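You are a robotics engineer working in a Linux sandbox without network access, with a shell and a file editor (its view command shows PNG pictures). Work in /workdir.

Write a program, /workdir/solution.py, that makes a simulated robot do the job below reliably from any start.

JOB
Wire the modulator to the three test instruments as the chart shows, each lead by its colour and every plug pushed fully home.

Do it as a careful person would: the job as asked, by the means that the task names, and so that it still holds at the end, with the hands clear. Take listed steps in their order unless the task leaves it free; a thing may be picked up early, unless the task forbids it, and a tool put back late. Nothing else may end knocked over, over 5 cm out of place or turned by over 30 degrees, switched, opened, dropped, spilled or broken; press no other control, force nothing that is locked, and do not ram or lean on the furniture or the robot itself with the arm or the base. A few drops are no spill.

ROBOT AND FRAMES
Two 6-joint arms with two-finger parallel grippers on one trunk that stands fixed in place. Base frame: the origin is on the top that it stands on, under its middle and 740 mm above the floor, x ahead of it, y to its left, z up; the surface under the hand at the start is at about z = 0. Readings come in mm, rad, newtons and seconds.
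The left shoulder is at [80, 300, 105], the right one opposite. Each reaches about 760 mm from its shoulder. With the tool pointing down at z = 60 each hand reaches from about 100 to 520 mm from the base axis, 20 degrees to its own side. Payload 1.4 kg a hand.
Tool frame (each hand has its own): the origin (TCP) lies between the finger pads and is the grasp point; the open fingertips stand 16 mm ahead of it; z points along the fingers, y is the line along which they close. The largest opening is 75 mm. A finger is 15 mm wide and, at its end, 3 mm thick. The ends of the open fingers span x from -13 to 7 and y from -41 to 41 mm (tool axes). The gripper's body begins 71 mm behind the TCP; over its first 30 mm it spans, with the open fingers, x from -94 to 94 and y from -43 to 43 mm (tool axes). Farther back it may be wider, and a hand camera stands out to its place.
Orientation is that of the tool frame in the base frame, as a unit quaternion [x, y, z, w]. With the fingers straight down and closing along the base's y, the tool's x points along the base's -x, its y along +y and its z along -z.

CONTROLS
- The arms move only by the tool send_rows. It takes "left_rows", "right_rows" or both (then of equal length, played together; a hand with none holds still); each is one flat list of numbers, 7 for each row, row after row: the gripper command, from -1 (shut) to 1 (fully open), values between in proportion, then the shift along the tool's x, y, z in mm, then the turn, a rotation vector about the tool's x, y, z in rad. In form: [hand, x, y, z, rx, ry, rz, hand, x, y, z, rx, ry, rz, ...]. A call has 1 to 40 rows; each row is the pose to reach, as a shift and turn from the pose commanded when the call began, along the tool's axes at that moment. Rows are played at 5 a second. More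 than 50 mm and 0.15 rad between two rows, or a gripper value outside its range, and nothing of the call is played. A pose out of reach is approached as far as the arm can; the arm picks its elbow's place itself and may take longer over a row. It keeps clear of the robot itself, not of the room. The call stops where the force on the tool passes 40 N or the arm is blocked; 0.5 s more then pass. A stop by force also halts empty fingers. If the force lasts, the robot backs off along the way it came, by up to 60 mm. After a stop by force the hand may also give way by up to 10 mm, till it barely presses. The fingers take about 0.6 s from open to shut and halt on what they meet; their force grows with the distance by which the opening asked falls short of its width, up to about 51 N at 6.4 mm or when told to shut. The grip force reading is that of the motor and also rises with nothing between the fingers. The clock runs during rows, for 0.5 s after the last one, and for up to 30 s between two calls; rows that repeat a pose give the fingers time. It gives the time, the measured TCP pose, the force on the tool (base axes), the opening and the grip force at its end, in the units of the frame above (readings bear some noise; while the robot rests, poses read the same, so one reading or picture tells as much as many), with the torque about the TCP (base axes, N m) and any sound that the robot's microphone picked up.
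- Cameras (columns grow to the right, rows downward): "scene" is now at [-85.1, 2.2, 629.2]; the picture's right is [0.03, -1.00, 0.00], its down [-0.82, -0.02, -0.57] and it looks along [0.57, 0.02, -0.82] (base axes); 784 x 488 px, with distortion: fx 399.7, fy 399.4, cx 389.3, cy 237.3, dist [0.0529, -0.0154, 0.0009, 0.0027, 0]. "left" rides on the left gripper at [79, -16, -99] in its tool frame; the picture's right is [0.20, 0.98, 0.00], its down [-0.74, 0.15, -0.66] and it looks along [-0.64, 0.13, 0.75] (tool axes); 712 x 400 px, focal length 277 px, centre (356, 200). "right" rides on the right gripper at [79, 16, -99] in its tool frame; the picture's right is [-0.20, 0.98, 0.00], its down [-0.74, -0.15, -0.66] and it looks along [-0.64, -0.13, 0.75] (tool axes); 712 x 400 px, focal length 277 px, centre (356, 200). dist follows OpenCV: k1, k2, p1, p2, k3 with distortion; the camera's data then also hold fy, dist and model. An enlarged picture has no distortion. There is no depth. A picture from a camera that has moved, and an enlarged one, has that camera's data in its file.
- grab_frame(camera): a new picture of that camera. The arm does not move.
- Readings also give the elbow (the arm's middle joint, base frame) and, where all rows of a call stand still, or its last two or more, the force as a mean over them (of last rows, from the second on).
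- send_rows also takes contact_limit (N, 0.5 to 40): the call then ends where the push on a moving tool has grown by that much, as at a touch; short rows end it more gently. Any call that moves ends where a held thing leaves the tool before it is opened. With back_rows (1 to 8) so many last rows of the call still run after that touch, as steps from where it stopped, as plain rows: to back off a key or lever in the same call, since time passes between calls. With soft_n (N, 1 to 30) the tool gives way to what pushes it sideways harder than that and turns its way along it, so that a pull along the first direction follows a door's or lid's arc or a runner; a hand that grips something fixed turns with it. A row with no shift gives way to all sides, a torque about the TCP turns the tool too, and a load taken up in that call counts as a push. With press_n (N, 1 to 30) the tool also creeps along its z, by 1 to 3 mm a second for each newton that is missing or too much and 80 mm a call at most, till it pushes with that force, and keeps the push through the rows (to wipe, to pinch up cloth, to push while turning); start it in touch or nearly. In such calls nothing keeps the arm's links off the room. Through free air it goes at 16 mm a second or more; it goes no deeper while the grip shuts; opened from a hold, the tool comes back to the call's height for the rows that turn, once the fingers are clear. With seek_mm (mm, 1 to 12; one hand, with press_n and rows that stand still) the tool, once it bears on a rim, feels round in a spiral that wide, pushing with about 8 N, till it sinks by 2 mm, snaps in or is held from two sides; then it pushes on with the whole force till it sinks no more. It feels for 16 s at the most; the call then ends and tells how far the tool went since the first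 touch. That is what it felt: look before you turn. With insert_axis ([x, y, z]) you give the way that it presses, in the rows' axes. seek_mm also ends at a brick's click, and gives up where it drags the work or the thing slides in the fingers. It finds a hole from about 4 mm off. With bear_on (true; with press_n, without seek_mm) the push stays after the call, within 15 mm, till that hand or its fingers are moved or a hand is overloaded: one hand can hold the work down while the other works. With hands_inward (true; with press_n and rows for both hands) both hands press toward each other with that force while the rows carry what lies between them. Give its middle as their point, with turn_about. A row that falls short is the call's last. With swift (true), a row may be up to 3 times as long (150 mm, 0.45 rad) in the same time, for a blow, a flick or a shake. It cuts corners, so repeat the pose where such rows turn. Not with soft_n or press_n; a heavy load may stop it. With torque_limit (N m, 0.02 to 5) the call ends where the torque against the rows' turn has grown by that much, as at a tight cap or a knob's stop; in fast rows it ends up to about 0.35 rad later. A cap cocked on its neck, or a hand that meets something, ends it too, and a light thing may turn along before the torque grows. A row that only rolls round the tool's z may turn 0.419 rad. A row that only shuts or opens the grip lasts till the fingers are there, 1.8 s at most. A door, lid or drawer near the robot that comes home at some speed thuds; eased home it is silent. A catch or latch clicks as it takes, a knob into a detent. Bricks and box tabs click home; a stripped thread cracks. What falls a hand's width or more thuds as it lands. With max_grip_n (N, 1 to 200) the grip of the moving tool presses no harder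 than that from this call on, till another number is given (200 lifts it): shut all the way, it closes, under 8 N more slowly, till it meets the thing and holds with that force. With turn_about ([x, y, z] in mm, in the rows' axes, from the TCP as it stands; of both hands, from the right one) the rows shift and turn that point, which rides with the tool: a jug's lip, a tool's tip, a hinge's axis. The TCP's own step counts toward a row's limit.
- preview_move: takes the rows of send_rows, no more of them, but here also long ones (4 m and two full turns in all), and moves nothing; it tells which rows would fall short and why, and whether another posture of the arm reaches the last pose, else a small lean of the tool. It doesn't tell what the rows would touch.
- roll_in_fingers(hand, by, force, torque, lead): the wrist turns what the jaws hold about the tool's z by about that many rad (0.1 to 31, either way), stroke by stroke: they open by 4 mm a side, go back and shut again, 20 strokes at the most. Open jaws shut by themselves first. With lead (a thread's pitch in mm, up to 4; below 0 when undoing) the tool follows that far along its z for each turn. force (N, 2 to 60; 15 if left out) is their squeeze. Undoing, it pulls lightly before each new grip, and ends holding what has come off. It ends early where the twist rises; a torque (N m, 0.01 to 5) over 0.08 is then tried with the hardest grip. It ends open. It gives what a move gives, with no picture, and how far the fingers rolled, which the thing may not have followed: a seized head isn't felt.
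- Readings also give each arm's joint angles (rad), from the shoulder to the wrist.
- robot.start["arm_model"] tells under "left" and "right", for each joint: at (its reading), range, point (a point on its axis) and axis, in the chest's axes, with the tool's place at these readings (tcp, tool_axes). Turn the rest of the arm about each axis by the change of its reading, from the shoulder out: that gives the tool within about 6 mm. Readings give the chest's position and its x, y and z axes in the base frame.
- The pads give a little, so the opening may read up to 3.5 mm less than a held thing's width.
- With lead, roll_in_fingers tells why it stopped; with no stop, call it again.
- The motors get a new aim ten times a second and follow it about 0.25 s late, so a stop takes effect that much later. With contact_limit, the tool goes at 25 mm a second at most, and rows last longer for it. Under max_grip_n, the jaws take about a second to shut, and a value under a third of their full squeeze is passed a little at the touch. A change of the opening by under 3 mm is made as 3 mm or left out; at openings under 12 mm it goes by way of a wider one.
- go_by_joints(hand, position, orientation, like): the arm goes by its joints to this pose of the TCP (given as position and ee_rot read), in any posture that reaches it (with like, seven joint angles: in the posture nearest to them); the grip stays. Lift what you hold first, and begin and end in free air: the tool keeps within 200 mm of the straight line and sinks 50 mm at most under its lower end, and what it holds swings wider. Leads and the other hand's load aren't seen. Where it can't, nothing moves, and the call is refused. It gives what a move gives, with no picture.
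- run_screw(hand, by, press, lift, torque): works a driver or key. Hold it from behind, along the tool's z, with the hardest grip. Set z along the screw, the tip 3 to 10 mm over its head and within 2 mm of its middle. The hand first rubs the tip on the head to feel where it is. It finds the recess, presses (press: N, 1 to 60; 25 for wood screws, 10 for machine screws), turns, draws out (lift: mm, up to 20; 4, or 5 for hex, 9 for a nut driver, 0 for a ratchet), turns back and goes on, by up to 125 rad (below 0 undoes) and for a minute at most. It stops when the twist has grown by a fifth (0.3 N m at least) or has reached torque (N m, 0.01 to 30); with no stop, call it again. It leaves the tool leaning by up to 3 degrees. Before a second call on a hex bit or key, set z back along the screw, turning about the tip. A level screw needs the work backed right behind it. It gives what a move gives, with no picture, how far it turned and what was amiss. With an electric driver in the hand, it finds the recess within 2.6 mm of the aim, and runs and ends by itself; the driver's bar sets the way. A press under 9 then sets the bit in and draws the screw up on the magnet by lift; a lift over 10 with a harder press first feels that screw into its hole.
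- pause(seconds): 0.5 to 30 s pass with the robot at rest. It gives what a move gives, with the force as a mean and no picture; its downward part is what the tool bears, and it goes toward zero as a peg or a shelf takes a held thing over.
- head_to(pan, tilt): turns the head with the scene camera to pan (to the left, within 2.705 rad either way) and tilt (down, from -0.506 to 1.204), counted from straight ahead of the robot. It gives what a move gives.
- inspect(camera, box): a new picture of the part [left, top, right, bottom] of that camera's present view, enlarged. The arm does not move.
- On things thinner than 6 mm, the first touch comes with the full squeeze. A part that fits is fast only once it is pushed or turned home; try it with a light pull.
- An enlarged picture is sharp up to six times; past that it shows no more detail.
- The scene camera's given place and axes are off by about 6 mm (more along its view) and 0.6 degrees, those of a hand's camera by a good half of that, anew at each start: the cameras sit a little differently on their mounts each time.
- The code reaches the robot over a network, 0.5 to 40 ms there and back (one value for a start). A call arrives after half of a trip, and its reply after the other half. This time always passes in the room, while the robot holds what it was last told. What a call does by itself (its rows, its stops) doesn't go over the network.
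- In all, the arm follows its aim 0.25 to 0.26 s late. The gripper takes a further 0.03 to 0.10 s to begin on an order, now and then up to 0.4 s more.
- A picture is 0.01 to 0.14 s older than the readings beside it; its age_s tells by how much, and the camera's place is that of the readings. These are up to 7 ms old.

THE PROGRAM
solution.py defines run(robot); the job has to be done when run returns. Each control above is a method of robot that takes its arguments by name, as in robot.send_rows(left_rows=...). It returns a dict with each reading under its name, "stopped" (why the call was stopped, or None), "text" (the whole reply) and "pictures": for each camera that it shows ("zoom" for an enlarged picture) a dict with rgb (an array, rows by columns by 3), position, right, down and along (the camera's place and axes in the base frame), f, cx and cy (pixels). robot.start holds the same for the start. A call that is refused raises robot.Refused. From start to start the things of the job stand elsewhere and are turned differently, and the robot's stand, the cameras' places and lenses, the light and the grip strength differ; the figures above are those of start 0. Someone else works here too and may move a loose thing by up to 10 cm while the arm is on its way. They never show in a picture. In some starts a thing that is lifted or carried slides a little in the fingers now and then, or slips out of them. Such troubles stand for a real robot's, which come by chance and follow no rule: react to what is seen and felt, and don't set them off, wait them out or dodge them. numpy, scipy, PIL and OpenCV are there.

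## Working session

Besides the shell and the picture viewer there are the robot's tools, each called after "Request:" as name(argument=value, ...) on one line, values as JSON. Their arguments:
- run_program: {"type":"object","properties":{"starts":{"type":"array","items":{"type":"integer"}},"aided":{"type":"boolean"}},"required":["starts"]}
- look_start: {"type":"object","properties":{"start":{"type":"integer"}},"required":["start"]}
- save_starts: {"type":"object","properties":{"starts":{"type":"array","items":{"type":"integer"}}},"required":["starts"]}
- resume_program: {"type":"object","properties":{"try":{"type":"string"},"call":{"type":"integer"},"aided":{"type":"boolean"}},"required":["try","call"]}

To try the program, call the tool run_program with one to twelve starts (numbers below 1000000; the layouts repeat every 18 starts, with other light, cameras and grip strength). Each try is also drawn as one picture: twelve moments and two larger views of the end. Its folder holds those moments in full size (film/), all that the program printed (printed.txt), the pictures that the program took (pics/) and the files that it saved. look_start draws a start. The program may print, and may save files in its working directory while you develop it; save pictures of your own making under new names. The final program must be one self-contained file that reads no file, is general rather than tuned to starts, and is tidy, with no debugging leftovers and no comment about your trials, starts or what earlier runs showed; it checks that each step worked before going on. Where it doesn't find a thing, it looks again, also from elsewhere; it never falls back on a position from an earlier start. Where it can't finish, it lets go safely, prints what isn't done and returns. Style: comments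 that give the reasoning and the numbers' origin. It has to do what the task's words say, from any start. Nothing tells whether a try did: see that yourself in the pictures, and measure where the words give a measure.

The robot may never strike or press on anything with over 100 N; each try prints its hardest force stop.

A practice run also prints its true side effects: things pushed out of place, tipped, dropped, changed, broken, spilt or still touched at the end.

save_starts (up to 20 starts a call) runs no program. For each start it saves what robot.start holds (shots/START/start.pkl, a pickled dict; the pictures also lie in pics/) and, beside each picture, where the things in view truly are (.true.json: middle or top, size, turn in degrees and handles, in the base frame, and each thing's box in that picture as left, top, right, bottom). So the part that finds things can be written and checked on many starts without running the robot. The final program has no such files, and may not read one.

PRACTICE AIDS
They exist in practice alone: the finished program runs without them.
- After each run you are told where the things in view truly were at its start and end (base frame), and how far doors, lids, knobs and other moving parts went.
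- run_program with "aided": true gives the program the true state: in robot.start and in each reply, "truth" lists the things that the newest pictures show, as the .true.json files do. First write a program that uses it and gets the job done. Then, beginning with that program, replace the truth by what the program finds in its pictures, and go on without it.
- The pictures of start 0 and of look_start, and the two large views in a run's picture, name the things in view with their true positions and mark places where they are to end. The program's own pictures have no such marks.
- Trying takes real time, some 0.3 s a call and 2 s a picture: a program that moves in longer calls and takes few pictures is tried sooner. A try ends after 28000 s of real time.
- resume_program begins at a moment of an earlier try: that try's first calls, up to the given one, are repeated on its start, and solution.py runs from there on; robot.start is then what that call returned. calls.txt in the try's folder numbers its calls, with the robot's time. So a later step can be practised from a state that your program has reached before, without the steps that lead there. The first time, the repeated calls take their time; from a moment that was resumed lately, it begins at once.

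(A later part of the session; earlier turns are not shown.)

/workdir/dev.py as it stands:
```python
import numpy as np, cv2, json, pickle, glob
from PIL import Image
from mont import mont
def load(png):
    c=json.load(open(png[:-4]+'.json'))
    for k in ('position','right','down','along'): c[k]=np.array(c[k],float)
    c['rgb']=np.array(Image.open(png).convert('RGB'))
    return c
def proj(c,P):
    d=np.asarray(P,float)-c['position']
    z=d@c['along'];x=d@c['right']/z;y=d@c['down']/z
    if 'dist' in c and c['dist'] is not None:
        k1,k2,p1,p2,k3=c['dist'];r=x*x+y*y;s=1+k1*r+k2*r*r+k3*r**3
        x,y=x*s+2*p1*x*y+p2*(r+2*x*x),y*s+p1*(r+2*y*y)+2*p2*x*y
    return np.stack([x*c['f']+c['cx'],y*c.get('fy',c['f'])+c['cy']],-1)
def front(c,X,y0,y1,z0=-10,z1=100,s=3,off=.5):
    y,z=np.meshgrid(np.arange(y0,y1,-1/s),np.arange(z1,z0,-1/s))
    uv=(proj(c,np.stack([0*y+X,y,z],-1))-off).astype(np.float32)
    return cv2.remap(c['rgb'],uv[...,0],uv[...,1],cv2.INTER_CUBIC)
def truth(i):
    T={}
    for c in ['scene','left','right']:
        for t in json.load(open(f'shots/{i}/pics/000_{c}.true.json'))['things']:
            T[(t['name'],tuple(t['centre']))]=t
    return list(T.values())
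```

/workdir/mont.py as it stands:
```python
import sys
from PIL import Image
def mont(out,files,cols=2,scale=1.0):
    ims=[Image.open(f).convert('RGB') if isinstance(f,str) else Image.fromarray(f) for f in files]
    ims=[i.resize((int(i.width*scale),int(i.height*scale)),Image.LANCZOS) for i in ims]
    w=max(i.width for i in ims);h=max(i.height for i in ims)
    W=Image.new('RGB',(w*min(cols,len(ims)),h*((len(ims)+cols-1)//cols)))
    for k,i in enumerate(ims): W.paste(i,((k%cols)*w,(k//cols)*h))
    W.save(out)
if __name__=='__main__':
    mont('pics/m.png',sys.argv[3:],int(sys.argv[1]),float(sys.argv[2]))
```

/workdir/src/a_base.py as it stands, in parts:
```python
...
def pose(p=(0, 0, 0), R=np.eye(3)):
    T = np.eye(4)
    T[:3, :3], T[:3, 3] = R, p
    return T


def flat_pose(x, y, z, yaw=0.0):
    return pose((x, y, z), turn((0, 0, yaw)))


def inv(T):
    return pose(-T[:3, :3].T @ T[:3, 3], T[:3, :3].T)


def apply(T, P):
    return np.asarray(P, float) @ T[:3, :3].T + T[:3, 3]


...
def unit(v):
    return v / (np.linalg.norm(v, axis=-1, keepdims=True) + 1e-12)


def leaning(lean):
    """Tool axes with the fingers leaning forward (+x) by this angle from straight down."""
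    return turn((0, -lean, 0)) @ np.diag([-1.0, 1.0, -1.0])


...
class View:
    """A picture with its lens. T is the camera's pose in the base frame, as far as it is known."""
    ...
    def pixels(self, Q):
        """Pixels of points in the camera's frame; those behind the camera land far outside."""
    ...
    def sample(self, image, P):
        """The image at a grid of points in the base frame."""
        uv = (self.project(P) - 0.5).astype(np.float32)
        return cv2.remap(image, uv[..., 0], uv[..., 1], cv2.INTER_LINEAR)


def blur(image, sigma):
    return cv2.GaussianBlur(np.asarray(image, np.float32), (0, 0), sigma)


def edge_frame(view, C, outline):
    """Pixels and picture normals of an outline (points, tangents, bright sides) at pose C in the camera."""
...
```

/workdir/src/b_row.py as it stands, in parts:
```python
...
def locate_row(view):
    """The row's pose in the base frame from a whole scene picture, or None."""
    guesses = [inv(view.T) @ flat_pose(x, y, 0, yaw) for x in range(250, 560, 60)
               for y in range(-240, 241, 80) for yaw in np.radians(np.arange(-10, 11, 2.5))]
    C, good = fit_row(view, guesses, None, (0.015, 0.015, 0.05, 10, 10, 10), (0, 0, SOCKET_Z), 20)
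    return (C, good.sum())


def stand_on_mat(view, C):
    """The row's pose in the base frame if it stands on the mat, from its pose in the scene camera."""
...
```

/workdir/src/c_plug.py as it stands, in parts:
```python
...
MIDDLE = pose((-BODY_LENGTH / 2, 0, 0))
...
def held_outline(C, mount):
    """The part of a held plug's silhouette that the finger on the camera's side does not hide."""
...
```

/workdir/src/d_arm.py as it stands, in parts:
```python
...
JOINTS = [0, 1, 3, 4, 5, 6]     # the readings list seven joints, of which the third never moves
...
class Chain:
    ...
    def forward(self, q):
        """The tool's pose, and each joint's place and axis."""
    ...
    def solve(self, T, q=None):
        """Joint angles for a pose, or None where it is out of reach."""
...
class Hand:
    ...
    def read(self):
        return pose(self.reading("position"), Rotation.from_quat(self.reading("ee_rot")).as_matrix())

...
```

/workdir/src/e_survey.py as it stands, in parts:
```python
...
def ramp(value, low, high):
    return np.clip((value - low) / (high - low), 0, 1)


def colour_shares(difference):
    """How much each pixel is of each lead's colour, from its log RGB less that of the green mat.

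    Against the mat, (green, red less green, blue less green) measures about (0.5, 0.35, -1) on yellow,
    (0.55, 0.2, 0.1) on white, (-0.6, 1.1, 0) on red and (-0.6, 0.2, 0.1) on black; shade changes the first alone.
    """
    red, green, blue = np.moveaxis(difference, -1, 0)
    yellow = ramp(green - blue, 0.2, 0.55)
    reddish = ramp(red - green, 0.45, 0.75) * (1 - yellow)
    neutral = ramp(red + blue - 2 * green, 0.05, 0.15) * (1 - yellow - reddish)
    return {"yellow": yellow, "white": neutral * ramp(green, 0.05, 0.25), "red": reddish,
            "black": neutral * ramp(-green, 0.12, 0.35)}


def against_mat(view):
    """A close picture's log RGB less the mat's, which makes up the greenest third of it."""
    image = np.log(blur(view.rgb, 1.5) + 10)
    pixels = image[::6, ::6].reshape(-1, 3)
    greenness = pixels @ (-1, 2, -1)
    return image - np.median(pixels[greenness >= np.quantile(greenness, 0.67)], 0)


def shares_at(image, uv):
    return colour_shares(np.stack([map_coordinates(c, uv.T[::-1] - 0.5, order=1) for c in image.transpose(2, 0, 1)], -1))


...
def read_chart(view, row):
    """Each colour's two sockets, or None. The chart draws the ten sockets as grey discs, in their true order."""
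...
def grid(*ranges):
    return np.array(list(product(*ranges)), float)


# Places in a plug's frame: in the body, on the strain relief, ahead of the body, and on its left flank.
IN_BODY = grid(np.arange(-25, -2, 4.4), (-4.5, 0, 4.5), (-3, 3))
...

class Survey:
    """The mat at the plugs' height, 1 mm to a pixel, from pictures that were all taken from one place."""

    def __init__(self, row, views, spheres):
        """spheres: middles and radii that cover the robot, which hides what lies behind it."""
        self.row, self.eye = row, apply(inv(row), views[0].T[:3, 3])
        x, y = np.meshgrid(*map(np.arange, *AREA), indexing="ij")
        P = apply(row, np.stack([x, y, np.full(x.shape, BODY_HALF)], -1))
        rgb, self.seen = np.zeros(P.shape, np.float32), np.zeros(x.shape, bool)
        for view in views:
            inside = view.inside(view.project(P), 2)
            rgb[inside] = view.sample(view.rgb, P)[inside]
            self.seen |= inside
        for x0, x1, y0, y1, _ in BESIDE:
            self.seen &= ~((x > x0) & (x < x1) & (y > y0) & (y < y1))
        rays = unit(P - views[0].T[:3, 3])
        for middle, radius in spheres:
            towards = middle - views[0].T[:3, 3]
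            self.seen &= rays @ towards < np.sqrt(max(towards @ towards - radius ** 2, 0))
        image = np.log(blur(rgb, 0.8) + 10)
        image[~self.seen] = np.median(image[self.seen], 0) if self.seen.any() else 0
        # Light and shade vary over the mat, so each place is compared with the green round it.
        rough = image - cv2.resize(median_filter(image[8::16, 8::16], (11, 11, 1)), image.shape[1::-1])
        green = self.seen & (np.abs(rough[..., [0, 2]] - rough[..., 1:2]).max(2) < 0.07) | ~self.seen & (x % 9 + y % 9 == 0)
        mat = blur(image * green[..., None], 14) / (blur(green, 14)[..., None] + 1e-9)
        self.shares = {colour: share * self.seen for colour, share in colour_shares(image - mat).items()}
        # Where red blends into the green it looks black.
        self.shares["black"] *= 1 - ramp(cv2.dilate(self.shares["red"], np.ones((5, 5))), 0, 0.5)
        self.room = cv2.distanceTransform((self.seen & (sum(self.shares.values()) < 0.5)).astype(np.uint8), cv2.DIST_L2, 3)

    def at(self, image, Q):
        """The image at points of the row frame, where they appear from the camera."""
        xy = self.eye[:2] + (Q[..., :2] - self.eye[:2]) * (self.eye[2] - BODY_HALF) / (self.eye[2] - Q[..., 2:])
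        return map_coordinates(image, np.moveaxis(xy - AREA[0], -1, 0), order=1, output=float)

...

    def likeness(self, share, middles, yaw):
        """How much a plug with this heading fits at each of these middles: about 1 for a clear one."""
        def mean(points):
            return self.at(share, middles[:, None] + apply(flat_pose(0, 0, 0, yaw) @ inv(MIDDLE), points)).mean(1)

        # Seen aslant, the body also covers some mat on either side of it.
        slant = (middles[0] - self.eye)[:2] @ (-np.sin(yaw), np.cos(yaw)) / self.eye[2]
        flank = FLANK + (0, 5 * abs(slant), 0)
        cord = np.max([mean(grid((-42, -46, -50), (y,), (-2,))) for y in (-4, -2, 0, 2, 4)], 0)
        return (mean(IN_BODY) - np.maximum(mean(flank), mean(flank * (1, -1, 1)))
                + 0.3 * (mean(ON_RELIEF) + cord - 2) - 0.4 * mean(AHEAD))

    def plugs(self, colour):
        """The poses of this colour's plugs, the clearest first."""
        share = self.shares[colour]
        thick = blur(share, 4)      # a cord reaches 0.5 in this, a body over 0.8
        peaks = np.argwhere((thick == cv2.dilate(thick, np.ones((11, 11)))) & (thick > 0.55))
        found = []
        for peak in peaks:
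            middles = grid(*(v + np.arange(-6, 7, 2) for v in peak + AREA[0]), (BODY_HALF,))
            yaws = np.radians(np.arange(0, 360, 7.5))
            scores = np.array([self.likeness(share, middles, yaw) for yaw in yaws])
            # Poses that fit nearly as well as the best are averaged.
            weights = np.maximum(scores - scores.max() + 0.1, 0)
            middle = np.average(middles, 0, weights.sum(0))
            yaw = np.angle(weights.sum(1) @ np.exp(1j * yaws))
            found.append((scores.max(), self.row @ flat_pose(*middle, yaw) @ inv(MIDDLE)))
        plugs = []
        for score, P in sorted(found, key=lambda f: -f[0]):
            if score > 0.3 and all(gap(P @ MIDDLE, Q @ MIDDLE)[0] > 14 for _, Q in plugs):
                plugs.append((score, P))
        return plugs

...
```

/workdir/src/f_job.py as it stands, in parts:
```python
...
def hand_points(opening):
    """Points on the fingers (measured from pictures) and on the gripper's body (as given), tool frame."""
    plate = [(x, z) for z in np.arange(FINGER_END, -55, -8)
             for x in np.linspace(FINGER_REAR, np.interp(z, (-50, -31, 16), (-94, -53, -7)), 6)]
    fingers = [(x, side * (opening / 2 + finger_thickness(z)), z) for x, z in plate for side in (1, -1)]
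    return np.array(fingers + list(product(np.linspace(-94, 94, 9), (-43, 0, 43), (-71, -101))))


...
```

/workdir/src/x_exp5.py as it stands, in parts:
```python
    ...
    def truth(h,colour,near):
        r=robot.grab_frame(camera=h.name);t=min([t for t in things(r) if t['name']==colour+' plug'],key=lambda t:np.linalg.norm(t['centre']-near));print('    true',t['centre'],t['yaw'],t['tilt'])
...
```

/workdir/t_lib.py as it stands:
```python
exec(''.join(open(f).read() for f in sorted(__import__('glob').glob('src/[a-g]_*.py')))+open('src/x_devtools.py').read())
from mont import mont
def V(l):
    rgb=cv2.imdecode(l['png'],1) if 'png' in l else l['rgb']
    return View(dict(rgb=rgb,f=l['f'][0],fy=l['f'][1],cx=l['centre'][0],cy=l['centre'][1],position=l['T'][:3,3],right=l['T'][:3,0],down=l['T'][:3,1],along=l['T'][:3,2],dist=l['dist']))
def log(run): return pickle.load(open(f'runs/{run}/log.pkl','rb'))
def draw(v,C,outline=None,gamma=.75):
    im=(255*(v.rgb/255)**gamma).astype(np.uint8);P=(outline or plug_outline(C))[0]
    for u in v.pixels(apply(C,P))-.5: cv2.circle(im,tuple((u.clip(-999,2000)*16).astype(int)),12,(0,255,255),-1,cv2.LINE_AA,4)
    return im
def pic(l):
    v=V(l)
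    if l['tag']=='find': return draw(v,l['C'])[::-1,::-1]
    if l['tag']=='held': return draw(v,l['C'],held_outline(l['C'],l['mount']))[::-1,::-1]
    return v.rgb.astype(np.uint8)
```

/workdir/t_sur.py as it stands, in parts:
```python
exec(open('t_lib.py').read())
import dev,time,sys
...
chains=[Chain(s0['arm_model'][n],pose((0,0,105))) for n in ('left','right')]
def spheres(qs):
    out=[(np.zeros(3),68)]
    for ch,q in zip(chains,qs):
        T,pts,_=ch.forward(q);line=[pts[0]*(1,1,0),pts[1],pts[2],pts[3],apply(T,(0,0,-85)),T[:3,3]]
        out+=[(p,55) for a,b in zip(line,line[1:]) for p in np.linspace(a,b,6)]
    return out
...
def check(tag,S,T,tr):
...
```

View /workdir/pics/m.png

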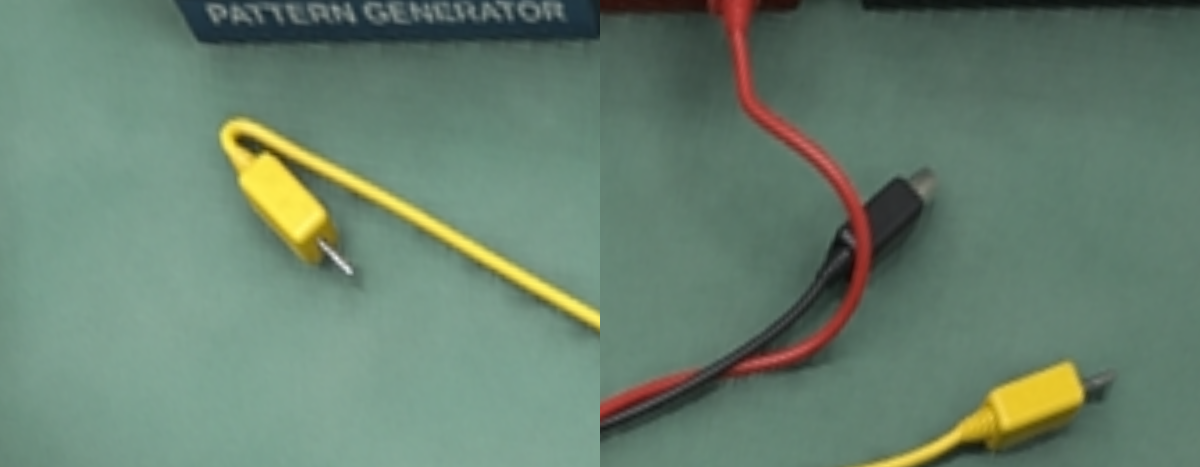

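```bash
cd /workdir; python3 - <<'E'
s=open('src/e_survey.py').read()
a=s.index('    def likeness');b=s.index('    def plugs')
s=s[:a]+'''    def likeness(self, share, middles, yaw):
        """How well a plug with this heading fits at each of these middles: about 1 for a clear one."""
        def mean(points, image=share):
            return self.at(image, middles[:, None] + apply(flat_pose(0, 0, 0, yaw) @ inv(MIDDLE), points)).mean(1)

        # Seen aslant, the body also covers some mat on either side of it.
        slant = (middles[0] - self.eye)[:2] @ (-np.sin(yaw), np.cos(yaw)) / self.eye[2]
        flank = FLANK + (0, 5 * abs(slant), 0)
        body = np.min([mean(IN_BODY + (0, y, 0)) for y in (-4.5, 0, 4.5)], 0)
        cord = np.max([mean(ON_CORD + (0, y, 0)) for y in (-4, -2, 0, 2, 4)], 0)
        return (body - 0.7 * np.maximum(mean(flank), mean(flank * (1, -1, 1))) - 0.4 * mean(AHEAD)
                + 0.3 * (mean(ON_RELIEF) - 1) + 0.2 * (cord - 1) + 0.2 * (mean(ON_PIN, self.grey) - 1))

'''+s[b:]
a=s.index('# Places in a plug');b=s.index('class Survey')
s=s[:a]+'''# Places in a plug's frame by which it is known.
IN_BODY = grid(np.arange(-25, -2, 4.4), (0,), (-3, 3))
ON_RELIEF = grid((-32, -35, -38), (0,), (0,))
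ON_CORD = grid((-42, -46, -50), (0,), (-2,))
ON_PIN = grid((5, 7, 9), (0,), (0,))
AHEAD = np.r_[grid((16, 20, 24), (-3, 3), (0,)), grid((3, 6), (-7, 7), (0,))]
FLANK = np.r_[grid(np.arange(-26, 0, 5), (10,), (0,)), grid((-38, -42), (8,), (0,))]


'''+s[b:]
s=s.replace('''        self.room =''','''        self.grey = cv2.dilate(self.shares["white"] + self.shares["black"], np.ones((3, 3)))
        self.room =''')
s=s.replace('ramp(green - blue, 0.2, 0.55)','ramp(green - blue, 0.25, 0.65)').replace('score > 0.3 and','score > 0.2 and')
open('src/e_survey.py','w').write(s)
E
python3 t_sur.py; cat > t_sur2.py <<'E'
from t_sur import *
for i in range(18):
    s=pickle.load(open(f'shots/{i}/start.pkl','rb'));v=View(s['pictures']['scene'])
    row=stand_on_mat(v,locate_row(v)[0])
    t=[t for t in dev.truth(i) if 'tray' in t['name']][0]['centre']
    S=Survey(row,[v],spheres([np.array(s[n+'_joint angles'])[JOINTS] for n in('left','right')]))
    check(f"{i} {read_chart(v,row) is not None}",S,dev.truth(i),flat_pose(t[0]+55,t[1]-444,0))
E
python3 t_sur2.py
```

```text
{'yellow': (0, 3), 'white': (1, 2), 'red': (4, 7), 'black': (5, 8)}
0 y0.89/1/-0/0.00 y0.82/1/1/0.00 u w0.83/1/0/0.00 w0.81/1/3/0.01 T r0.96/3/-1/0.00 r0.87/1/2/0.00 T b0.85/1/2/0.00 b0.53/1/-4/0.00 FALSE b0.22[  56. -223.]
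0 w0.86/1/2/0.00 w0.81/1/3/0.01 T r0.97/2/-0/0.00 r0.92/1/1/0.00 u b0.80/2/4/0.00 b0.53/1/-2/0.00 FALSE b0.22[  56. -223.]
0 w0.86/1/2/0.01 w0.81/1/3/0.02 T b0.80/2/4/0.00 b0.46/2/-3/0.00 FALSE b0.31[  76. -227.] FALSE b0.22[  56. -223.]
0 w0.88/1/3/0.00 w0.81/1/3/0.01 T b0.48/1/-2/0.00 FALSE b0.21[  56. -222.] u
{'yellow': (0, 3), 'white': (1, 2), 'red': (4, 7), 'black': (5, 8)}
1 y0.91/2/-1/0.00 y0.82/2/-0/0.00 T w0.85/3/-1/0.00 w0.84/2/1/0.01 T r0.93/2/-2/0.00 r0.92/2/1/0.00 T b0.73/3/-1/0.00 b0.71/2/2/0.00 FALSE b0.43[  78. -234.]
1 y0.85/2/-3/0.04 y0.79/2/-1/0.00 u w0.87/3/1/0.00 w0.82/2/0/0.01 T b0.76/2/-0/0.00 b0.74/2/3/0.00 FALSE b0.46[  79. -234.]
1 w0.84/3/-1/0.00 w0.82/2/0/0.01 T b0.75/2/-0/0.00 b0.70/3/1/0.00 FALSE b0.42[  79. -233.]
1 w0.86/2/-1/0.01 w0.83/3/-0/0.00 T FALSE b0.48[  78. -234.]
{'yellow': (0, 3), 'white': (1, 2), 'red': (4, 7), 'black': (5, 8)}
2 y0.88/4/-1/0.00 y0.84/6/2/0.00 T w0.85/8/-1/0.02 w0.80/6/-1/0.01 T r0.95/4/-1/0.00 r0.80/4/2/0.00 u b0.73/3/2/0.06 b0.66/6/-2/0.00 u
2 y0.89/4/-0/0.00 y0.82/6/2/0.00 u w0.84/8/-0/0.02 w0.81/6/-1/0.01 T b0.69/6/-2/0.00 b0.25/4/0/0.22 u
2 y0.92/5/-0/0.00 y0.83/6/1/0.00 u w0.86/8/-1/0.02 w0.82/6/-0/0.00 T
2 y0.45/12/169/0.00 w0.85/7/-1/0.02 w0.82/6/-0/0.01 T
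0.5940878391265869
0 True y0.77/1/5/0.00 y0.67/0/-4/0.00 u w0.83/2/3/0.01 w0.79/1/0/0.00 T r0.82/3/-1/0.03 r0.82/2/1/0.02 u b0.54/1/-1/0.00 b0.53/4/2/0.00 FALSE b0.52[  46. -383.] FALSE b0.29[  66. -219.] FALSE b0.29[  36. -370.]
1 False y0.70/1/6/0.00 y0.63/2/-5/0.00 u w0.82/4/2/0.01 MISS white[197. 354.   7.] r0.82/2/2/0.03 r0.66/2/-2/0.03 u b0.50/5/-0/0.00 b0.46/6/-1/0.00 FALSE b0.34[  66. -221.] FALSE b0.29[ 79. 244.]
2 False y0.67/4/6/0.00 y0.64/6/-3/0.00 u w0.84/9/2/0.00 w0.82/7/-2/0.00 T r0.78/4/-4/0.03 r0.69/3/5/0.03 u b0.44/5/0/0.00 b0.39/3/7/0.02 FALSE b0.25[ 46. 227.] FALSE b0.22[  88. -242.] FALSE b0.21[  84. -223.]
3 False y0.65/3/6/0.00 y0.64/4/-8/0.00 u w0.81/6/4/0.00 w0.78/6/-3/0.01 T r0.71/5/1/0.08 r0.70/3/-2/0.02 u b0.76/4/0/0.00 b0.42/5/-4/0.00 FALSE b0.30[  84. -231.] FALSE b0.22[  52. -386.]
4 False y0.69/1/8/0.00 y0.64/3/-5/0.00 u w0.81/3/1/0.01 w0.78/4/-3/0.00 T r0.81/2/-42/0.03 r0.49/5/91/0.03 u b0.54/4/3/0.00 FALSE b0.53[  31. -373.] b0.51/4/-3/0.00 FALSE b0.32[  78. -236.] FALSE b0.25[  39. -387.]
5 False y0.69/1/-5/0.00 y0.62/1/7/0.00 u w0.84/4/3/0.01 w0.81/3/-2/0.00 T r0.73/1/-0/0.02 r0.72/1/4/0.02 u b0.49/3/2/0.00 b0.39/3/-2/0.00 FALSE b0.28[ 41. 221.] FALSE b0.20[  85. -244.]
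6 True y0.74/5/3/0.03 y0.68/5/-3/0.00 u w0.84/8/3/0.00 w0.32/17/-6/0.00 T r0.81/6/3/0.02 r0.72/4/-0/0.03 T b0.50/7/1/0.00 b0.46/6/-4/0.00 FALSE b0.36[  46. -381.] FALSE b0.31[  88. -234.] FALSE b0.25[  47. -244.]
7 False y0.73/1/4/0.00 y0.71/1/-5/0.08 u w0.80/2/-1/0.01 w0.57/10/12/0.00 T r0.81/3/-2/0.01 r0.68/2/1/0.17 T b0.68/3/-1/0.00 FALSE b0.54[  33. -372.] FALSE b0.30[ 40. 233.] FALSE b0.29[  40. -384.] FALSE b0.24[  80. -231.] b0.20/7/3/0.00
8 False y0.65/2/6/0.00 y0.54/1/-1/0.00 u w0.87/3/2/0.00 w0.80/2/-3/0.00 T r0.72/0/2/0.03 r0.65/2/-2/0.02 u FALSE b0.39[  36. -386.] b0.39/2/6/0.00 FALSE b0.32[  79. -235.] FALSE b0.28[  40. -228.] b0.27/4/-1/0.00 FALSE b0.26[ 62. 215.] FALSE b0.23[ 42. 228.]
9 False y0.64/2/6/0.00 y0.53/2/-5/0.00 u w0.82/5/3/0.00 w0.58/12/-9/0.00 T r0.68/2/1/0.04 r0.68/2/-0/0.02 u b0.36/3/-88/0.00 FALSE b0.34[  35. -379.] b0.30/3/171/0.00
10 False y0.73/4/3/0.00 y0.65/3/-3/0.00 T w0.86/5/0/0.00 w0.80/6/2/0.01 T r0.80/2/-1/0.01 r0.77/3/1/0.01 u b0.63/4/0/0.00 b0.57/3/-4/0.00 FALSE b0.37[  38. -378.] FALSE b0.25[ 44. 226.] FALSE b0.20[  87. -236.]
11 False y0.74/7/2/0.00 y0.65/10/-2/0.00 u w0.82/13/-1/0.00 w0.82/10/2/0.02 T r0.75/6/4/0.02 r0.69/6/-5/0.02 u b0.59/10/-2/0.00 b0.55/7/3/0.00 FALSE b0.30[  91. -244.] FALSE b0.29[ 51. 225.] FALSE b0.24[  87. -220.]
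12 False y0.67/2/-3/0.00 MISS yellow[ 262. -400.    7.] w0.89/5/-2/0.02 r0.79/1/2/0.01 r0.77/1/-3/0.02 u b0.68/2/-1/0.00 b0.68/3/4/0.01 FALSE b0.34[  38. -385.] FALSE b0.22[  48. -235.]
13 False y0.70/2/6/0.00 y0.63/3/-6/0.00 u w0.83/5/-0/0.03 w0.81/5/-3/0.01 T r0.78/1/3/0.02 r0.68/2/-0/0.13 u b0.48/2/6/0.00 b0.36/4/-2/0.00 FALSE b0.32[  57. -222.] FALSE b0.29[  78. -224.] FALSE b0.27[ 85. 243.]
14 False y0.68/1/7/0.00 y0.53/1/2/0.00 u w0.86/4/4/0.10 w0.79/3/-3/0.01 FALSE w0.30[ 347. -112.] FALSE w0.30[344. -82.] FALSE w0.29[343.  98.] FALSE w0.28[343.  35.] FALSE w0.28[341. -35.] FALSE w0.24[337. 217.] r0.86/2/5/0.05 r0.73/2/-3/0.02 u b0.49/3/-1/0.00 b0.45/5/5/0.00 FALSE b0.44[  49. -384.] FALSE b0.43[  80. -230.] FALSE b0.30[  36. -372.]
15 False y0.71/2/-1/0.00 y0.70/2/2/0.00 u w0.87/8/6/0.00 w0.81/2/-1/0.00 T r0.81/1/1/0.04 r0.76/1/-1/0.01 u FALSE b0.54[  36. -370.] b0.48/2/0/0.00 FALSE b0.45[  82. -233.] b0.41/1/-4/0.00 FALSE b0.32[  40. -235.] FALSE b0.28[  42. -383.]
16 False y0.91/5/-86/0.00 y0.78/5/85/0.00 u w0.82/6/2/0.01 w0.82/5/-1/0.00 u r0.76/3/3/0.03 r0.73/2/-2/0.02 u b0.72/3/2/0.00 b0.50/8/-7/0.09 FALSE b0.33[  87. -245.] FALSE b0.26[ 87. 251.] FALSE b0.26[  79. -226.] FALSE b0.25[  61. -229.]
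17 False y0.61/1/-3/0.00 y0.60/1/4/0.00 u w0.84/4/4/0.01 w0.74/3/-3/0.01 T r0.77/1/-2/0.02 r0.71/2/5/0.02 u b0.57/2/-1/0.02 b0.47/3/2/0.00 FALSE b0.47[  48. -382.] FALSE b0.40[  46. -230.] FALSE b0.30[  68. -226.] FALSE b0.25[  36. -367.] FALSE b0.22[ 81. 228.]
```

```bash
cd /workdir; python3 - <<'E'
from t_sur import *
np.set_printoptions(precision=2)
ims=[]
for run in ('018_start0','018_start1','018_start2'):
    L=log(run);i=[i for i,l in enumerate(L) if l['tag']=='scene'][0]
    row=stand_on_mat(V(L[i]),locate_row(V(L[i]))[0]);S=Survey(row,[V(l) for l in L[i+1:i+3]],spheres(L[i]['q']))
    for sc,P in S.plugs('black')[:2]:
        v=V(L[i+1+int(P[1,3]<0)]);x,y=np.meshgrid(np.arange(-60,30,.25),np.arange(-25,25,.25))
        im=v.sample(v.rgb,apply(P,np.stack([x,y,0*x],-1)));ims.append((im*1.5).clip(0,255).astype(np.uint8))
        l=np.log(im+10);d=l[::8,140:220].mean(1)-np.median(l.reshape(-1,3),0)
        print(round(sc,2),d[5:21,1],'\n    ',(d@(1,-2,1))[5:21])
mont('pics/m.png',ims,3,1)
E
```

```text
0.85 [-0.21 -0.55 -0.83 -1.09 -1.11 -1.09 -0.64 -0.7  -0.69 -0.71 -0.7  -0.65 -0.04 -0.04 -0.    0.02] 
     [ 0.05  0.03  0.07  0.06  0.11  0.24  0.32  0.32  0.33  0.33  0.3   0.11  0.05 -0.   -0.01 -0.  ]
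0.53 [-0.   -0.02 -0.03 -0.02 -0.66 -0.67 -0.68 -0.67 -0.68 -0.32 -0.92 -1.15 -1.15 -0.59 -0.3  -0.18] 
     [ 0.01  0.01  0.02  0.04  0.07  0.27  0.3   0.3   0.29  0.3   0.23  0.08 -0.01  0.01 -0.01 -0.02]
0.73 [ 0.17  0.14  0.11  0.13 -0.74 -0.42 -0.48 -0.49 -0.52 -0.3  -1.13 -1.04 -0.97 -0.33 -0.31 -0.21] 
     [ 0.01  0.01  0.01  0.06  0.04  0.3   0.32  0.31  0.32  0.32  0.23  0.1  -0.03  0.07  0.04  0.04]
0.71 [-0.19 -0.32 -0.56 -1.03 -1.09 -1.12 -0.56 -0.67 -0.65 -0.66 -0.62 -0.81 -0.01 -0.03 -0.    0.01] 
     [ 0.01  0.02  0.04  0.01  0.11  0.25  0.34  0.34  0.34  0.33  0.33  0.07  0.05 -0.01 -0.01 -0.02]
0.73 [-0.19 -0.25 -0.48 -0.72 -1.01 -1.14 -0.89 -0.69 -0.7  -0.69 -0.73 -0.77 -0.13 -0.    0.02  0.03] 
     [ 0.04 -0.01  0.    0.06  0.13  0.23  0.29  0.29  0.3   0.3   0.28  0.15  0.05 -0.01 -0.03 -0.03]
0.66 [ 0.08  0.06  0.03  0.02 -0.5  -0.61 -0.62 -0.62 -0.64 -0.44 -1.15 -1.14 -0.96 -0.4  -0.35 -0.22] 
     [ 0.01  0.    0.    0.03  0.06  0.28  0.32  0.32  0.32  0.32  0.22  0.04 -0.04  0.06  0.02  0.03]
```

View /workdir/pics/m.png

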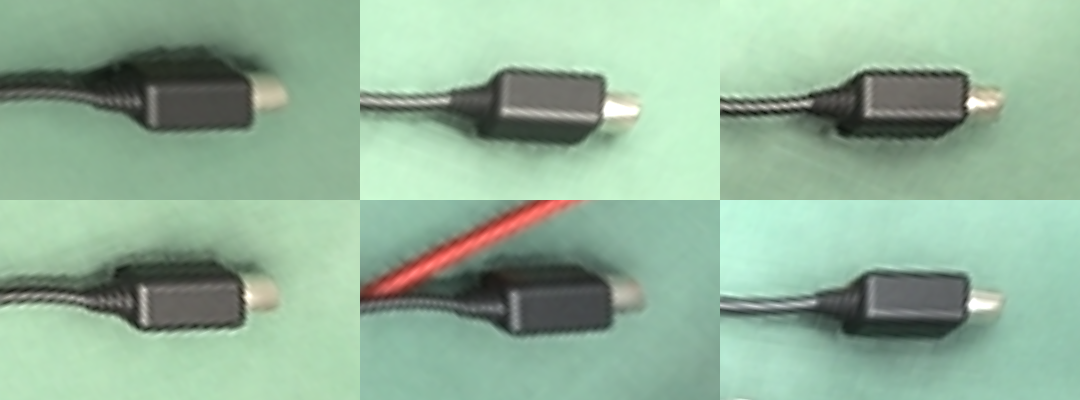

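```bash
cd /workdir; python3 - <<'E'
s=open('src/e_survey.py').read()
s=s.replace('''    return {"yellow": yellow, "white": neutral * ramp(green, 0.05, 0.25), "red": reddish,
            "black": neutral * ramp(-green, 0.12, 0.35)}
''','''    # A black plug's flanks mirror the mat, but are darker than any shadow on it.
    black = np.maximum(neutral * ramp(-green, 0.12, 0.35), ramp(-difference.max(-1), 0.5, 0.8))
    return {"yellow": yellow, "white": neutral * ramp(green, 0.05, 0.25), "red": reddish, "black": black}
''')
s=s.replace('''        green = self.seen & (np.abs(rough[..., [0, 2]] - rough[..., 1:2]).max(2) < 0.07) | ~self.seen & (x % 9 + y % 9 == 0)
        mat = blur(image * green[..., None], 14) / (blur(green, 14)[..., None] + 1e-9)
''','''        green = self.seen & (np.ptp(rough, axis=2) < 0.09)
        weight = cv2.erode(green.astype(np.float32), np.ones((7, 7))) * np.exp(3 * np.minimum(rough[..., 1], 0))
        mat = (blur(image * weight[..., None], 14) + 1e-3 * (image - rough)) / (blur(weight, 14)[..., None] + 1e-3)
''')
s=s.replace('''        # Where red blends into the green it looks black.
        self.shares["black"] *= 1 - ramp(cv2.dilate(self.shares["red"], np.ones((5, 5))), 0, 0.5)
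''','''        # The rim of red on green looks black, and so do the steel plates under the arms.
        plates = (np.abs(P[..., 0] - 60) < 50) & (np.abs(np.abs(P[..., 1]) - 300) < 115)
        self.shares["black"] *= ~plates * (1 - ramp(cv2.dilate(self.shares["red"], np.ones((5, 5))), 0, 0.5))
''')
open('src/e_survey.py','w').write(s)
E
python3 t_sur.py;  python3 t_sur2.py | sed -E 's/ [yrw]0\.[5-9][0-9]\/[0-9]+\/-?[0-9]\/[0-9.]+//g'
```

```text
{'yellow': (0, 3), 'white': (1, 2), 'red': (4, 7), 'black': (5, 8)}
0 y0.92/1/-0/0.03 y0.85/1/1/0.00 u w0.84/1/1/0.01 w0.83/0/1/0.02 T r0.96/4/-1/0.00 r0.89/1/1/0.01 T b0.96/1/-1/0.00 b0.85/2/4/0.00 FALSE b0.28[ 302. -144.] FALSE b0.27[ 295. -100.] FALSE b0.20[291. -73.]
0 w0.86/1/3/0.01 w0.83/1/2/0.03 T r0.97/2/-0/0.00 r0.94/1/1/0.00 u b0.97/2/-2/0.00 b0.86/2/3/0.00 FALSE b0.31[312. -79.] FALSE b0.30[321.  -9.] FALSE b0.25[322.  19.] FALSE b0.22[301. 100.]
0 w0.85/1/3/0.01 w0.83/1/2/0.03 T b0.93/1/-2/0.00 b0.86/2/4/0.00 FALSE b0.28[313. -46.] FALSE b0.23[296. 104.]
0 FALSE y0.28[299.  84.] w0.87/1/3/0.01 w0.83/1/2/0.03 T b0.94/1/-3/0.00 FALSE b0.37[305. -83.] FALSE b0.34[293. 127.] FALSE b0.29[300. -34.]
{'yellow': (0, 3), 'white': (1, 2), 'red': (4, 7), 'black': (5, 8)}
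1 y0.94/2/-1/0.01 y0.81/3/-0/0.00 T w0.88/3/1/0.00 w0.82/2/1/0.02 T r0.94/2/-2/0.00 r0.94/2/1/0.01 T b0.93/3/0/0.00 b0.88/4/3/0.00 T
1 y0.86/2/-3/0.04 y0.81/2/-1/0.00 u w0.87/3/0/0.00 w0.81/2/1/0.02 T b0.93/3/0/0.00 b0.86/4/3/0.00 T
1 w0.87/3/0/0.00 w0.81/2/0/0.02 T b0.94/3/0/0.00 b0.86/3/2/0.00 T
1 w0.86/3/1/0.00 w0.85/1/-1/0.02 T
{'yellow': (0, 3), 'white': (1, 2), 'red': (4, 7), 'black': (5, 8)}
2 y0.91/4/-1/0.02 y0.86/6/2/0.00 T w0.81/7/-0/0.05 w0.81/7/-1/0.01 T r0.95/3/-1/0.00 r0.81/3/2/0.00 u b0.96/5/-0/0.00 b0.77/3/1/0.07 u
2 y0.92/4/0/0.02 y0.84/6/2/0.00 u w0.83/7/-1/0.05 w0.81/7/-1/0.01 T b0.96/5/-0/0.00 b0.29/4/-1/0.21 u
2 y0.94/5/-0/0.01 y0.85/6/2/0.00 u w0.86/7/-2/0.05 w0.82/6/0/0.01 T
2 y0.47/11/171/0.00 w0.86/7/-2/0.04 w0.82/6/0/0.01 T
0.704106330871582
0 True u T u b0.85/2/-1/0.00 b0.69/2/2/0.00 u
1 False u MISS white[197. 354.   7.] u b0.71/3/2/0.00 b0.71/4/-2/0.00 u
2 False u T u b0.71/5/-0/0.00 b0.60/4/3/0.04 u
3 False u T u b0.89/3/0/0.00 b0.70/3/-1/0.00 u
4 False u T r0.83/2/-42/0.04 r0.54/5/92/0.08 u b0.70/4/3/0.00 b0.64/3/-3/0.00 u
5 False u T u b0.66/0/-2/0.00 b0.64/2/2/0.00 u
6 True u w0.28/17/-6/0.00 T T b0.71/4/-1/0.00 b0.65/6/1/0.00 u
7 False u w0.52/10/10/0.01 T T b0.81/0/-1/0.00 b0.73/3/0/0.00 u
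8 False u T u b0.56/1/2/0.00 b0.44/2/1/0.00 u
9 False u T u b0.60/2/-88/0.00 b0.53/5/170/0.00 u
10 False T T T b0.86/3/0/0.00 b0.80/2/-3/0.00 u
11 False u T u b0.77/7/4/0.00 b0.76/9/-2/0.00 u
12 False MISS yellow[ 262. -400.    7.] u b0.82/3/-1/0.00 b0.77/2/4/0.01 u
13 False u T u b0.80/2/3/0.00 b0.57/3/-2/0.00 u
14 False u FALSE w0.31[ 347. -112.] FALSE w0.30[344. -82.] FALSE w0.28[341. -34.] FALSE w0.27[343.  34.] FALSE w0.20[337. 217.] u b0.78/1/-1/0.00 b0.62/3/3/0.00 u
15 False u T u b0.78/0/-4/0.00 b0.69/0/3/0.00 u
16 False y0.91/6/-86/0.00 y0.79/5/85/0.00 u u u b0.86/3/2/0.00 b0.58/8/-8/0.09 u
17 False u T u b0.70/1/-1/0.02 b0.64/1/3/0.00 u
```

View /workdir/pics/m.png

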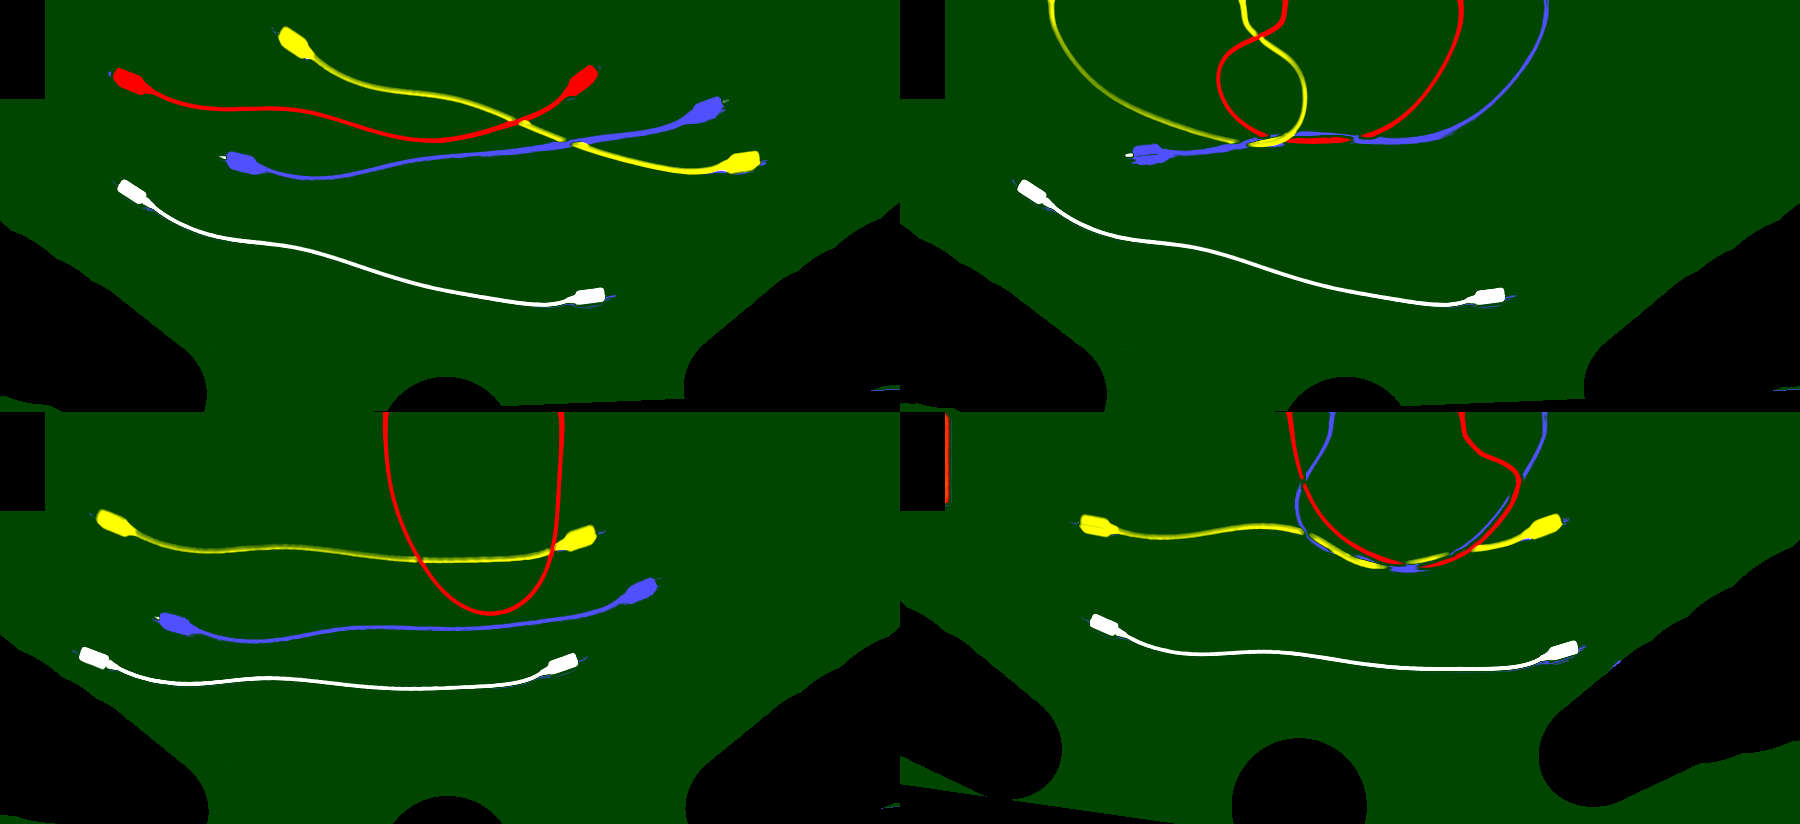

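```bash
cd /workdir; python3 - <<'E'
from t_sur import *
np.set_printoptions(precision=2)
ch=chains[0];eye=np.array([-85,0,629.])
x,y=np.meshgrid(np.arange(120,450,10.),np.arange(200,450,10.),indexing='ij');P=np.stack([x,y,0*x+7],-1);rays=unit(P-eye)
for X,Y,Z,lean,yaw in [(290,500,200,.5,.7),(270,360,230,.35,.28),(250,350,260,.6,.26),(230,380,280,.7,.44),(220,370,300,.9,.41),(260,390,220,.6,.42),(200,360,320,1.0,.4),(240,400,300,.9,.5)]:
    T=flat_pose(X,Y,Z,yaw)@pose(R=leaning(lean));q=ch.solve(T)
    if q is None: print('no');continue
    _,pts,_=ch.forward(q);line=[pts[0]*(1,1,0),pts[1],pts[2],pts[3],apply(T,(0,0,-85)),T[:3,3]]
    seen=np.ones(x.shape,bool)
    for a,b in zip(line,line[1:]):
        for p in np.linspace(a,b,6):
            t=p-eye;seen&=rays@t<np.sqrt(t@t-50**2)
    H=apply(T,hand_points(30))
    print(X,Y,Z,q,'elbow',pts[2].round(),'maxy',H[:,1].max().round(),'minz',H[:,2].min().round(),'hidden',(~seen).sum(),[int(y[0][seen[i]].max()) for i in range(0,20,2)])
E
python3 - <<'E'
import sys;sys.path.insert(0,'/workdir')
import os;os.chdir('/workdir')
from dev import *
for i in range(18):
    t=[t for t in truth(i) if 'tray' in t['name']][0]['centre']
    print(i,int(t[0]+55),int(t[1]-444),[(t['name'][0],int(t['centre'][0]),int(t['centre'][1]),int(t['yaw']+90)) for t in truth(i) if t['name'].endswith(' plug') and (t['centre'][0]<210 or abs(t['centre'][1])>345)])
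E
```

```text
290 500 200 [-0.72 -0.13  1.68  1.09  1.56 -0.02] elbow [ 48. 290. 367.] maxy 564.0 minz 183.0 hidden 85 [290, 320, 340, 380, 410, 440, 440, 440, 440, 440]
270 360 230 [-0.28 -0.27  1.62  1.44  1.57  0.  ] elbow [ 13. 286. 360.] maxy 419.0 minz 213.0 hidden 87 [280, 300, 330, 380, 440, 440, 440, 440, 440, 440]
250 350 260 [-0.26 -0.51  1.69  1.35  1.57  0.  ] elbow [-44. 273. 336.] maxy 401.0 minz 243.0 hidden 74 [280, 300, 440, 440, 440, 440, 440, 440, 440, 440]
230 380 280 [-0.44 -0.57  1.67  1.35  1.57 -0.  ] elbow [-52. 247. 327.] maxy 430.0 minz 263.0 hidden 67 [290, 310, 440, 440, 440, 440, 440, 440, 440, 440]
220 370 300 [-0.42 -0.74  1.73  1.25  1.57 -0.  ] elbow [-85. 236. 300.] maxy 411.0 minz 271.0 hidden 64 [290, 440, 440, 440, 440, 440, 440, 440, 440, 440]
260 390 220 [-0.42 -0.51  1.88  1.17  1.57 -0.  ] elbow [-39. 255. 336.] maxy 445.0 minz 203.0 hidden 69 [290, 310, 440, 440, 440, 440, 440, 440, 440, 440]
200 360 320 [-0.42 -0.83  1.7   1.27  1.55 -0.01] elbow [-99. 228. 283.] maxy 396.0 minz 279.0 hidden 63 [290, 440, 440, 440, 440, 440, 440, 440, 440, 440]
240 400 300 [-0.51 -0.66  1.73  1.17  1.56 -0.01] elbow [-63. 230. 314.] maxy 439.0 minz 271.0 hidden 65 [290, 310, 440, 440, 440, 440, 440, 440, 440, 440]
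0 450 21 [('w', 145, -140, -83)]
1 450 21 [('w', 197, 354, 69), ('w', 191, -114, -71)]
2 400 -29 [('w', 173, 200, 67), ('w', 148, -268, -73)]
3 450 -79 [('y', 404, -363, -70)]
4 400 -29 [('w', 182, 303, 62), ('w', 118, -161, -78), ('r', 346, -351, -37)]
5 400 -29 [('w', 190, 248, 67), ('w', 167, -220, -73)]
6 400 21 [('w', 119, -126, -82), ('b', 207, 182, 79)]
7 400 -29 [('w', 160, 143, 72), ('w', 195, -322, -64), ('b', 136, -161, -68)]
8 400 -29 [('w', 182, 225, 68), ('w', 162, -243, -73)]
9 350 21 [('w', 154, 313, 64), ('w', 95, -146, -68), ('b', -19, 138, 13), ('b', 174, -225, 18)]
10 350 21 [('y', 194, -140, -79), ('w', 132, 249, 71), ('w', 142, -219, -69), ('b', 176, 241, 72), ('b', 193, -222, -68)]
11 400 -29 [('w', 137, 265, 75), ('w', 174, -202, -66)]
12 350 -79 [('y', 262, -400, -75), ('w', 112, 44, 82), ('r', 178, 229, 83), ('b', 126, 196, 76), ('b', 177, -264, -64)]
13 450 21 [('b', 278, 355, 67)]
14 450 -29 []
15 400 -29 [('y', 362, -349, -54), ('w', 182, 165, 67), ('w', 159, -303, -73)]
16 450 -79 [('w', 189, -229, -86), ('r', 308, -370, -81)]
17 450 -29 []
```

```bash
cd /workdir; cat > t_chk.py <<'E'
exec(open('t_lib.py').read())
np.set_printoptions(precision=2)
import collections
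R=collections.defaultdict(list)
for run in ('018_start0','018_start1','018_start2'):
    for l in log(run):
        if l['tag']=='find':
            v=V(l);d=against_mat(v);uv=v.pixels(apply(l['C'],grid(np.arange(-26,-1,4),(-4,0,4),(-4,0,4))))
            s=shares_at(d,uv);m={c:s[c].mean() for c in s};own=m.pop(l['name'])
            R[l['name'],l['share']>.5].append((own,max(m.values())))
        if l['tag']=='held':
            v=V(l);d=against_mat(v);o=held_outline(l['C'],l['mount']);uv,n=edge_frame(v,l['C'],o)
            top=(o[0][:,2]>5)&(np.abs(o[0][:,1])<5)
            e=np.stack([map_coordinates(c,(uv-8*n)[top].T[::-1],order=1) for c in d.transpose(2,0,1)],-1)
            print(run[-1],l['n'],l['name'],round(l['share'],2),top.sum(),np.median(e[:,1]).round(2),np.median(e[:,[0,2]]-e[:,1:2],0),end=' | ')
print()
for k in R: print(k,len(R[k]),*np.percentile(R[k],[0,20,50,100],axis=0).T)
E
python3 t_chk.py
```

```text
0 33 yellow 0.7 18 0.08 [-0.03  0.02] | 0 73 yellow 0.45 17 -0.07 [0.   0.22] | 0 75 yellow 0.53 24 -0.2 [0.26 0.15] | 0 104 yellow 0.7 17 -0.03 [0.18 0.06] | 0 143 red 0.65 17 -1.26 [ 0.88 -0.03] | 0 177 red 0.63 18 -0.98 [0.16 0.  ] | 0 211 black 0.5 15 -0.91 [ 1.01 -0.02] | 0 213 black 0.6 14 -0.76 [0.65 0.01] | 0 265 white 0.56 17 -0.84 [-0.09  0.25] | 0 304 white 0.68 17 -0.28 [ 0.19 -0.03] | 1 33 red 0.67 17 0.26 [-0.01  0.  ] | 1 71 red 0.64 17 0.03 [-0. -0.] | 1 107 yellow 0.64 17 0.05 [-0.02  0.03] | 1 142 yellow 0.63 17 0.04 [-0.05  0.1 ] | 1 179 black 0.65 13 0.08 [0.01 0.  ] | 1 213 black 0.59 13 -0.01 [0.02 0.01] | 1 250 white 0.57 17 -0.02 [-0.    0.02] | 2 33 red 0.65 13 0.18 [0.   0.01] | 2 66 red 0.61 13 0.2 [-0.01  0.01] | 2 104 black 0.74 14 0.12 [0.01 0.01] | 2 141 black 0.69 13 0.23 [-0.    0.01] | 2 179 yellow 0.63 17 0.05 [0.   0.03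] | 2 218 yellow 0.7 25 0.11 [-0.02  0.04] | 2 240 yellow 0.63 23 0.17 [-0.03  0.03] | 2 262 yellow 0.53 23 0.11 [-0.03  0.04] | 2 285 yellow 0.74 23 0.18 [-0.03  0.04] | 2 316 yellow 0.66 18 0.11 [-0.03  0.06] | 2 336 yellow 0.67 18 0.18 [-0.03  0.03] | 2 353 yellow 0.67 17 -0.0 [-0.    0.06] | 2 379 yellow 0.72 17 -0.75 [-0.16  0.29] | 2 415 yellow 0.65 17 -1.08 [-0.17  0.21] | 2 441 yellow 0.7 17 0.16 [-0.03  0.03] | 2 465 yellow 0.7 17 -0.82 [-0.19  0.32] | 2 489 yellow 0.7 17 0.02 [-0.03  0.04] | 2 537 yellow 0.67 17 0.13 [-0.04  0.04] | 2 562 yellow 0.74 17 -0.01 [-0.05  0.04] | 2 587 yellow 0.66 17 -0.82 [-0.2   0.31] | 2 611 yellow 0.69 17 0.01 [-0.05  0.03] | 2 643 white 0.51 13 0.28 [0.22 0.05] | 2 696 yellow 0.69 16 -0.98 [-0.14  0.27] | 2 720 yellow 0.72 16 -0.83 [-0.21  0.34] | 2 746 yellow 0.71 16 -0.8 [-0.13  0.29] | 2 769 yellow 0.7 16 -0.03 [-0.03  0.06] | 2 815 yellow 0.67 17 -0.93 [-0.15  0.28] | 2 843 yellow 0.74 17 -0.05 [-0.05  0.04] | 2 867 yellow 0.7 17 -0.69 [-0.09  0.25] | 2 893 yellow 0.7 17 -0.25 [-0.04  0.05] | 2 938 yellow 0.69 17 -0.12 [-0.02  0.06] | 2 958 yellow 0.63 17 0.08 [-0.04  0.04] | 2 980 yellow 0.63 17 -0.87 [-0.19  0.32] | 2 1006 yellow 0.73 17 -0.93 [-0.16  0.26] | 2 1051 yellow 0.57 16 -0.46 [0.01 0.2 ] | 2 1077 yellow 0.65 16 -0.8 [-0.17  0.33] | 2 1103 yellow 0.69 16 -0.78 [-0.14  0.3 ] | 2 1128 yellow 0.69 16 -1.05 [-0.17  0.23] | 
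('yellow', np.True_) 26 [0.36 0.63 0.87 0.99] [0.   0.   0.02 0.29]
('red', np.True_) 12 [0.94 0.97 1.   1.  ] [0.   0.   0.   0.08]
('black', np.True_) 10 [0.93 0.97 1.   1.  ] [0.   0.   0.   0.02]
('black', np.False_) 13 [0. 0. 0. 0.] [0. 0. 0. 0.]
('white', np.True_) 23 [0.04 0.76 0.77 1.  ] [0.   0.   0.01 0.26]
('white', np.False_) 5 [0.   0.73 0.95 0.98] [0. 0. 0. 0.]
```

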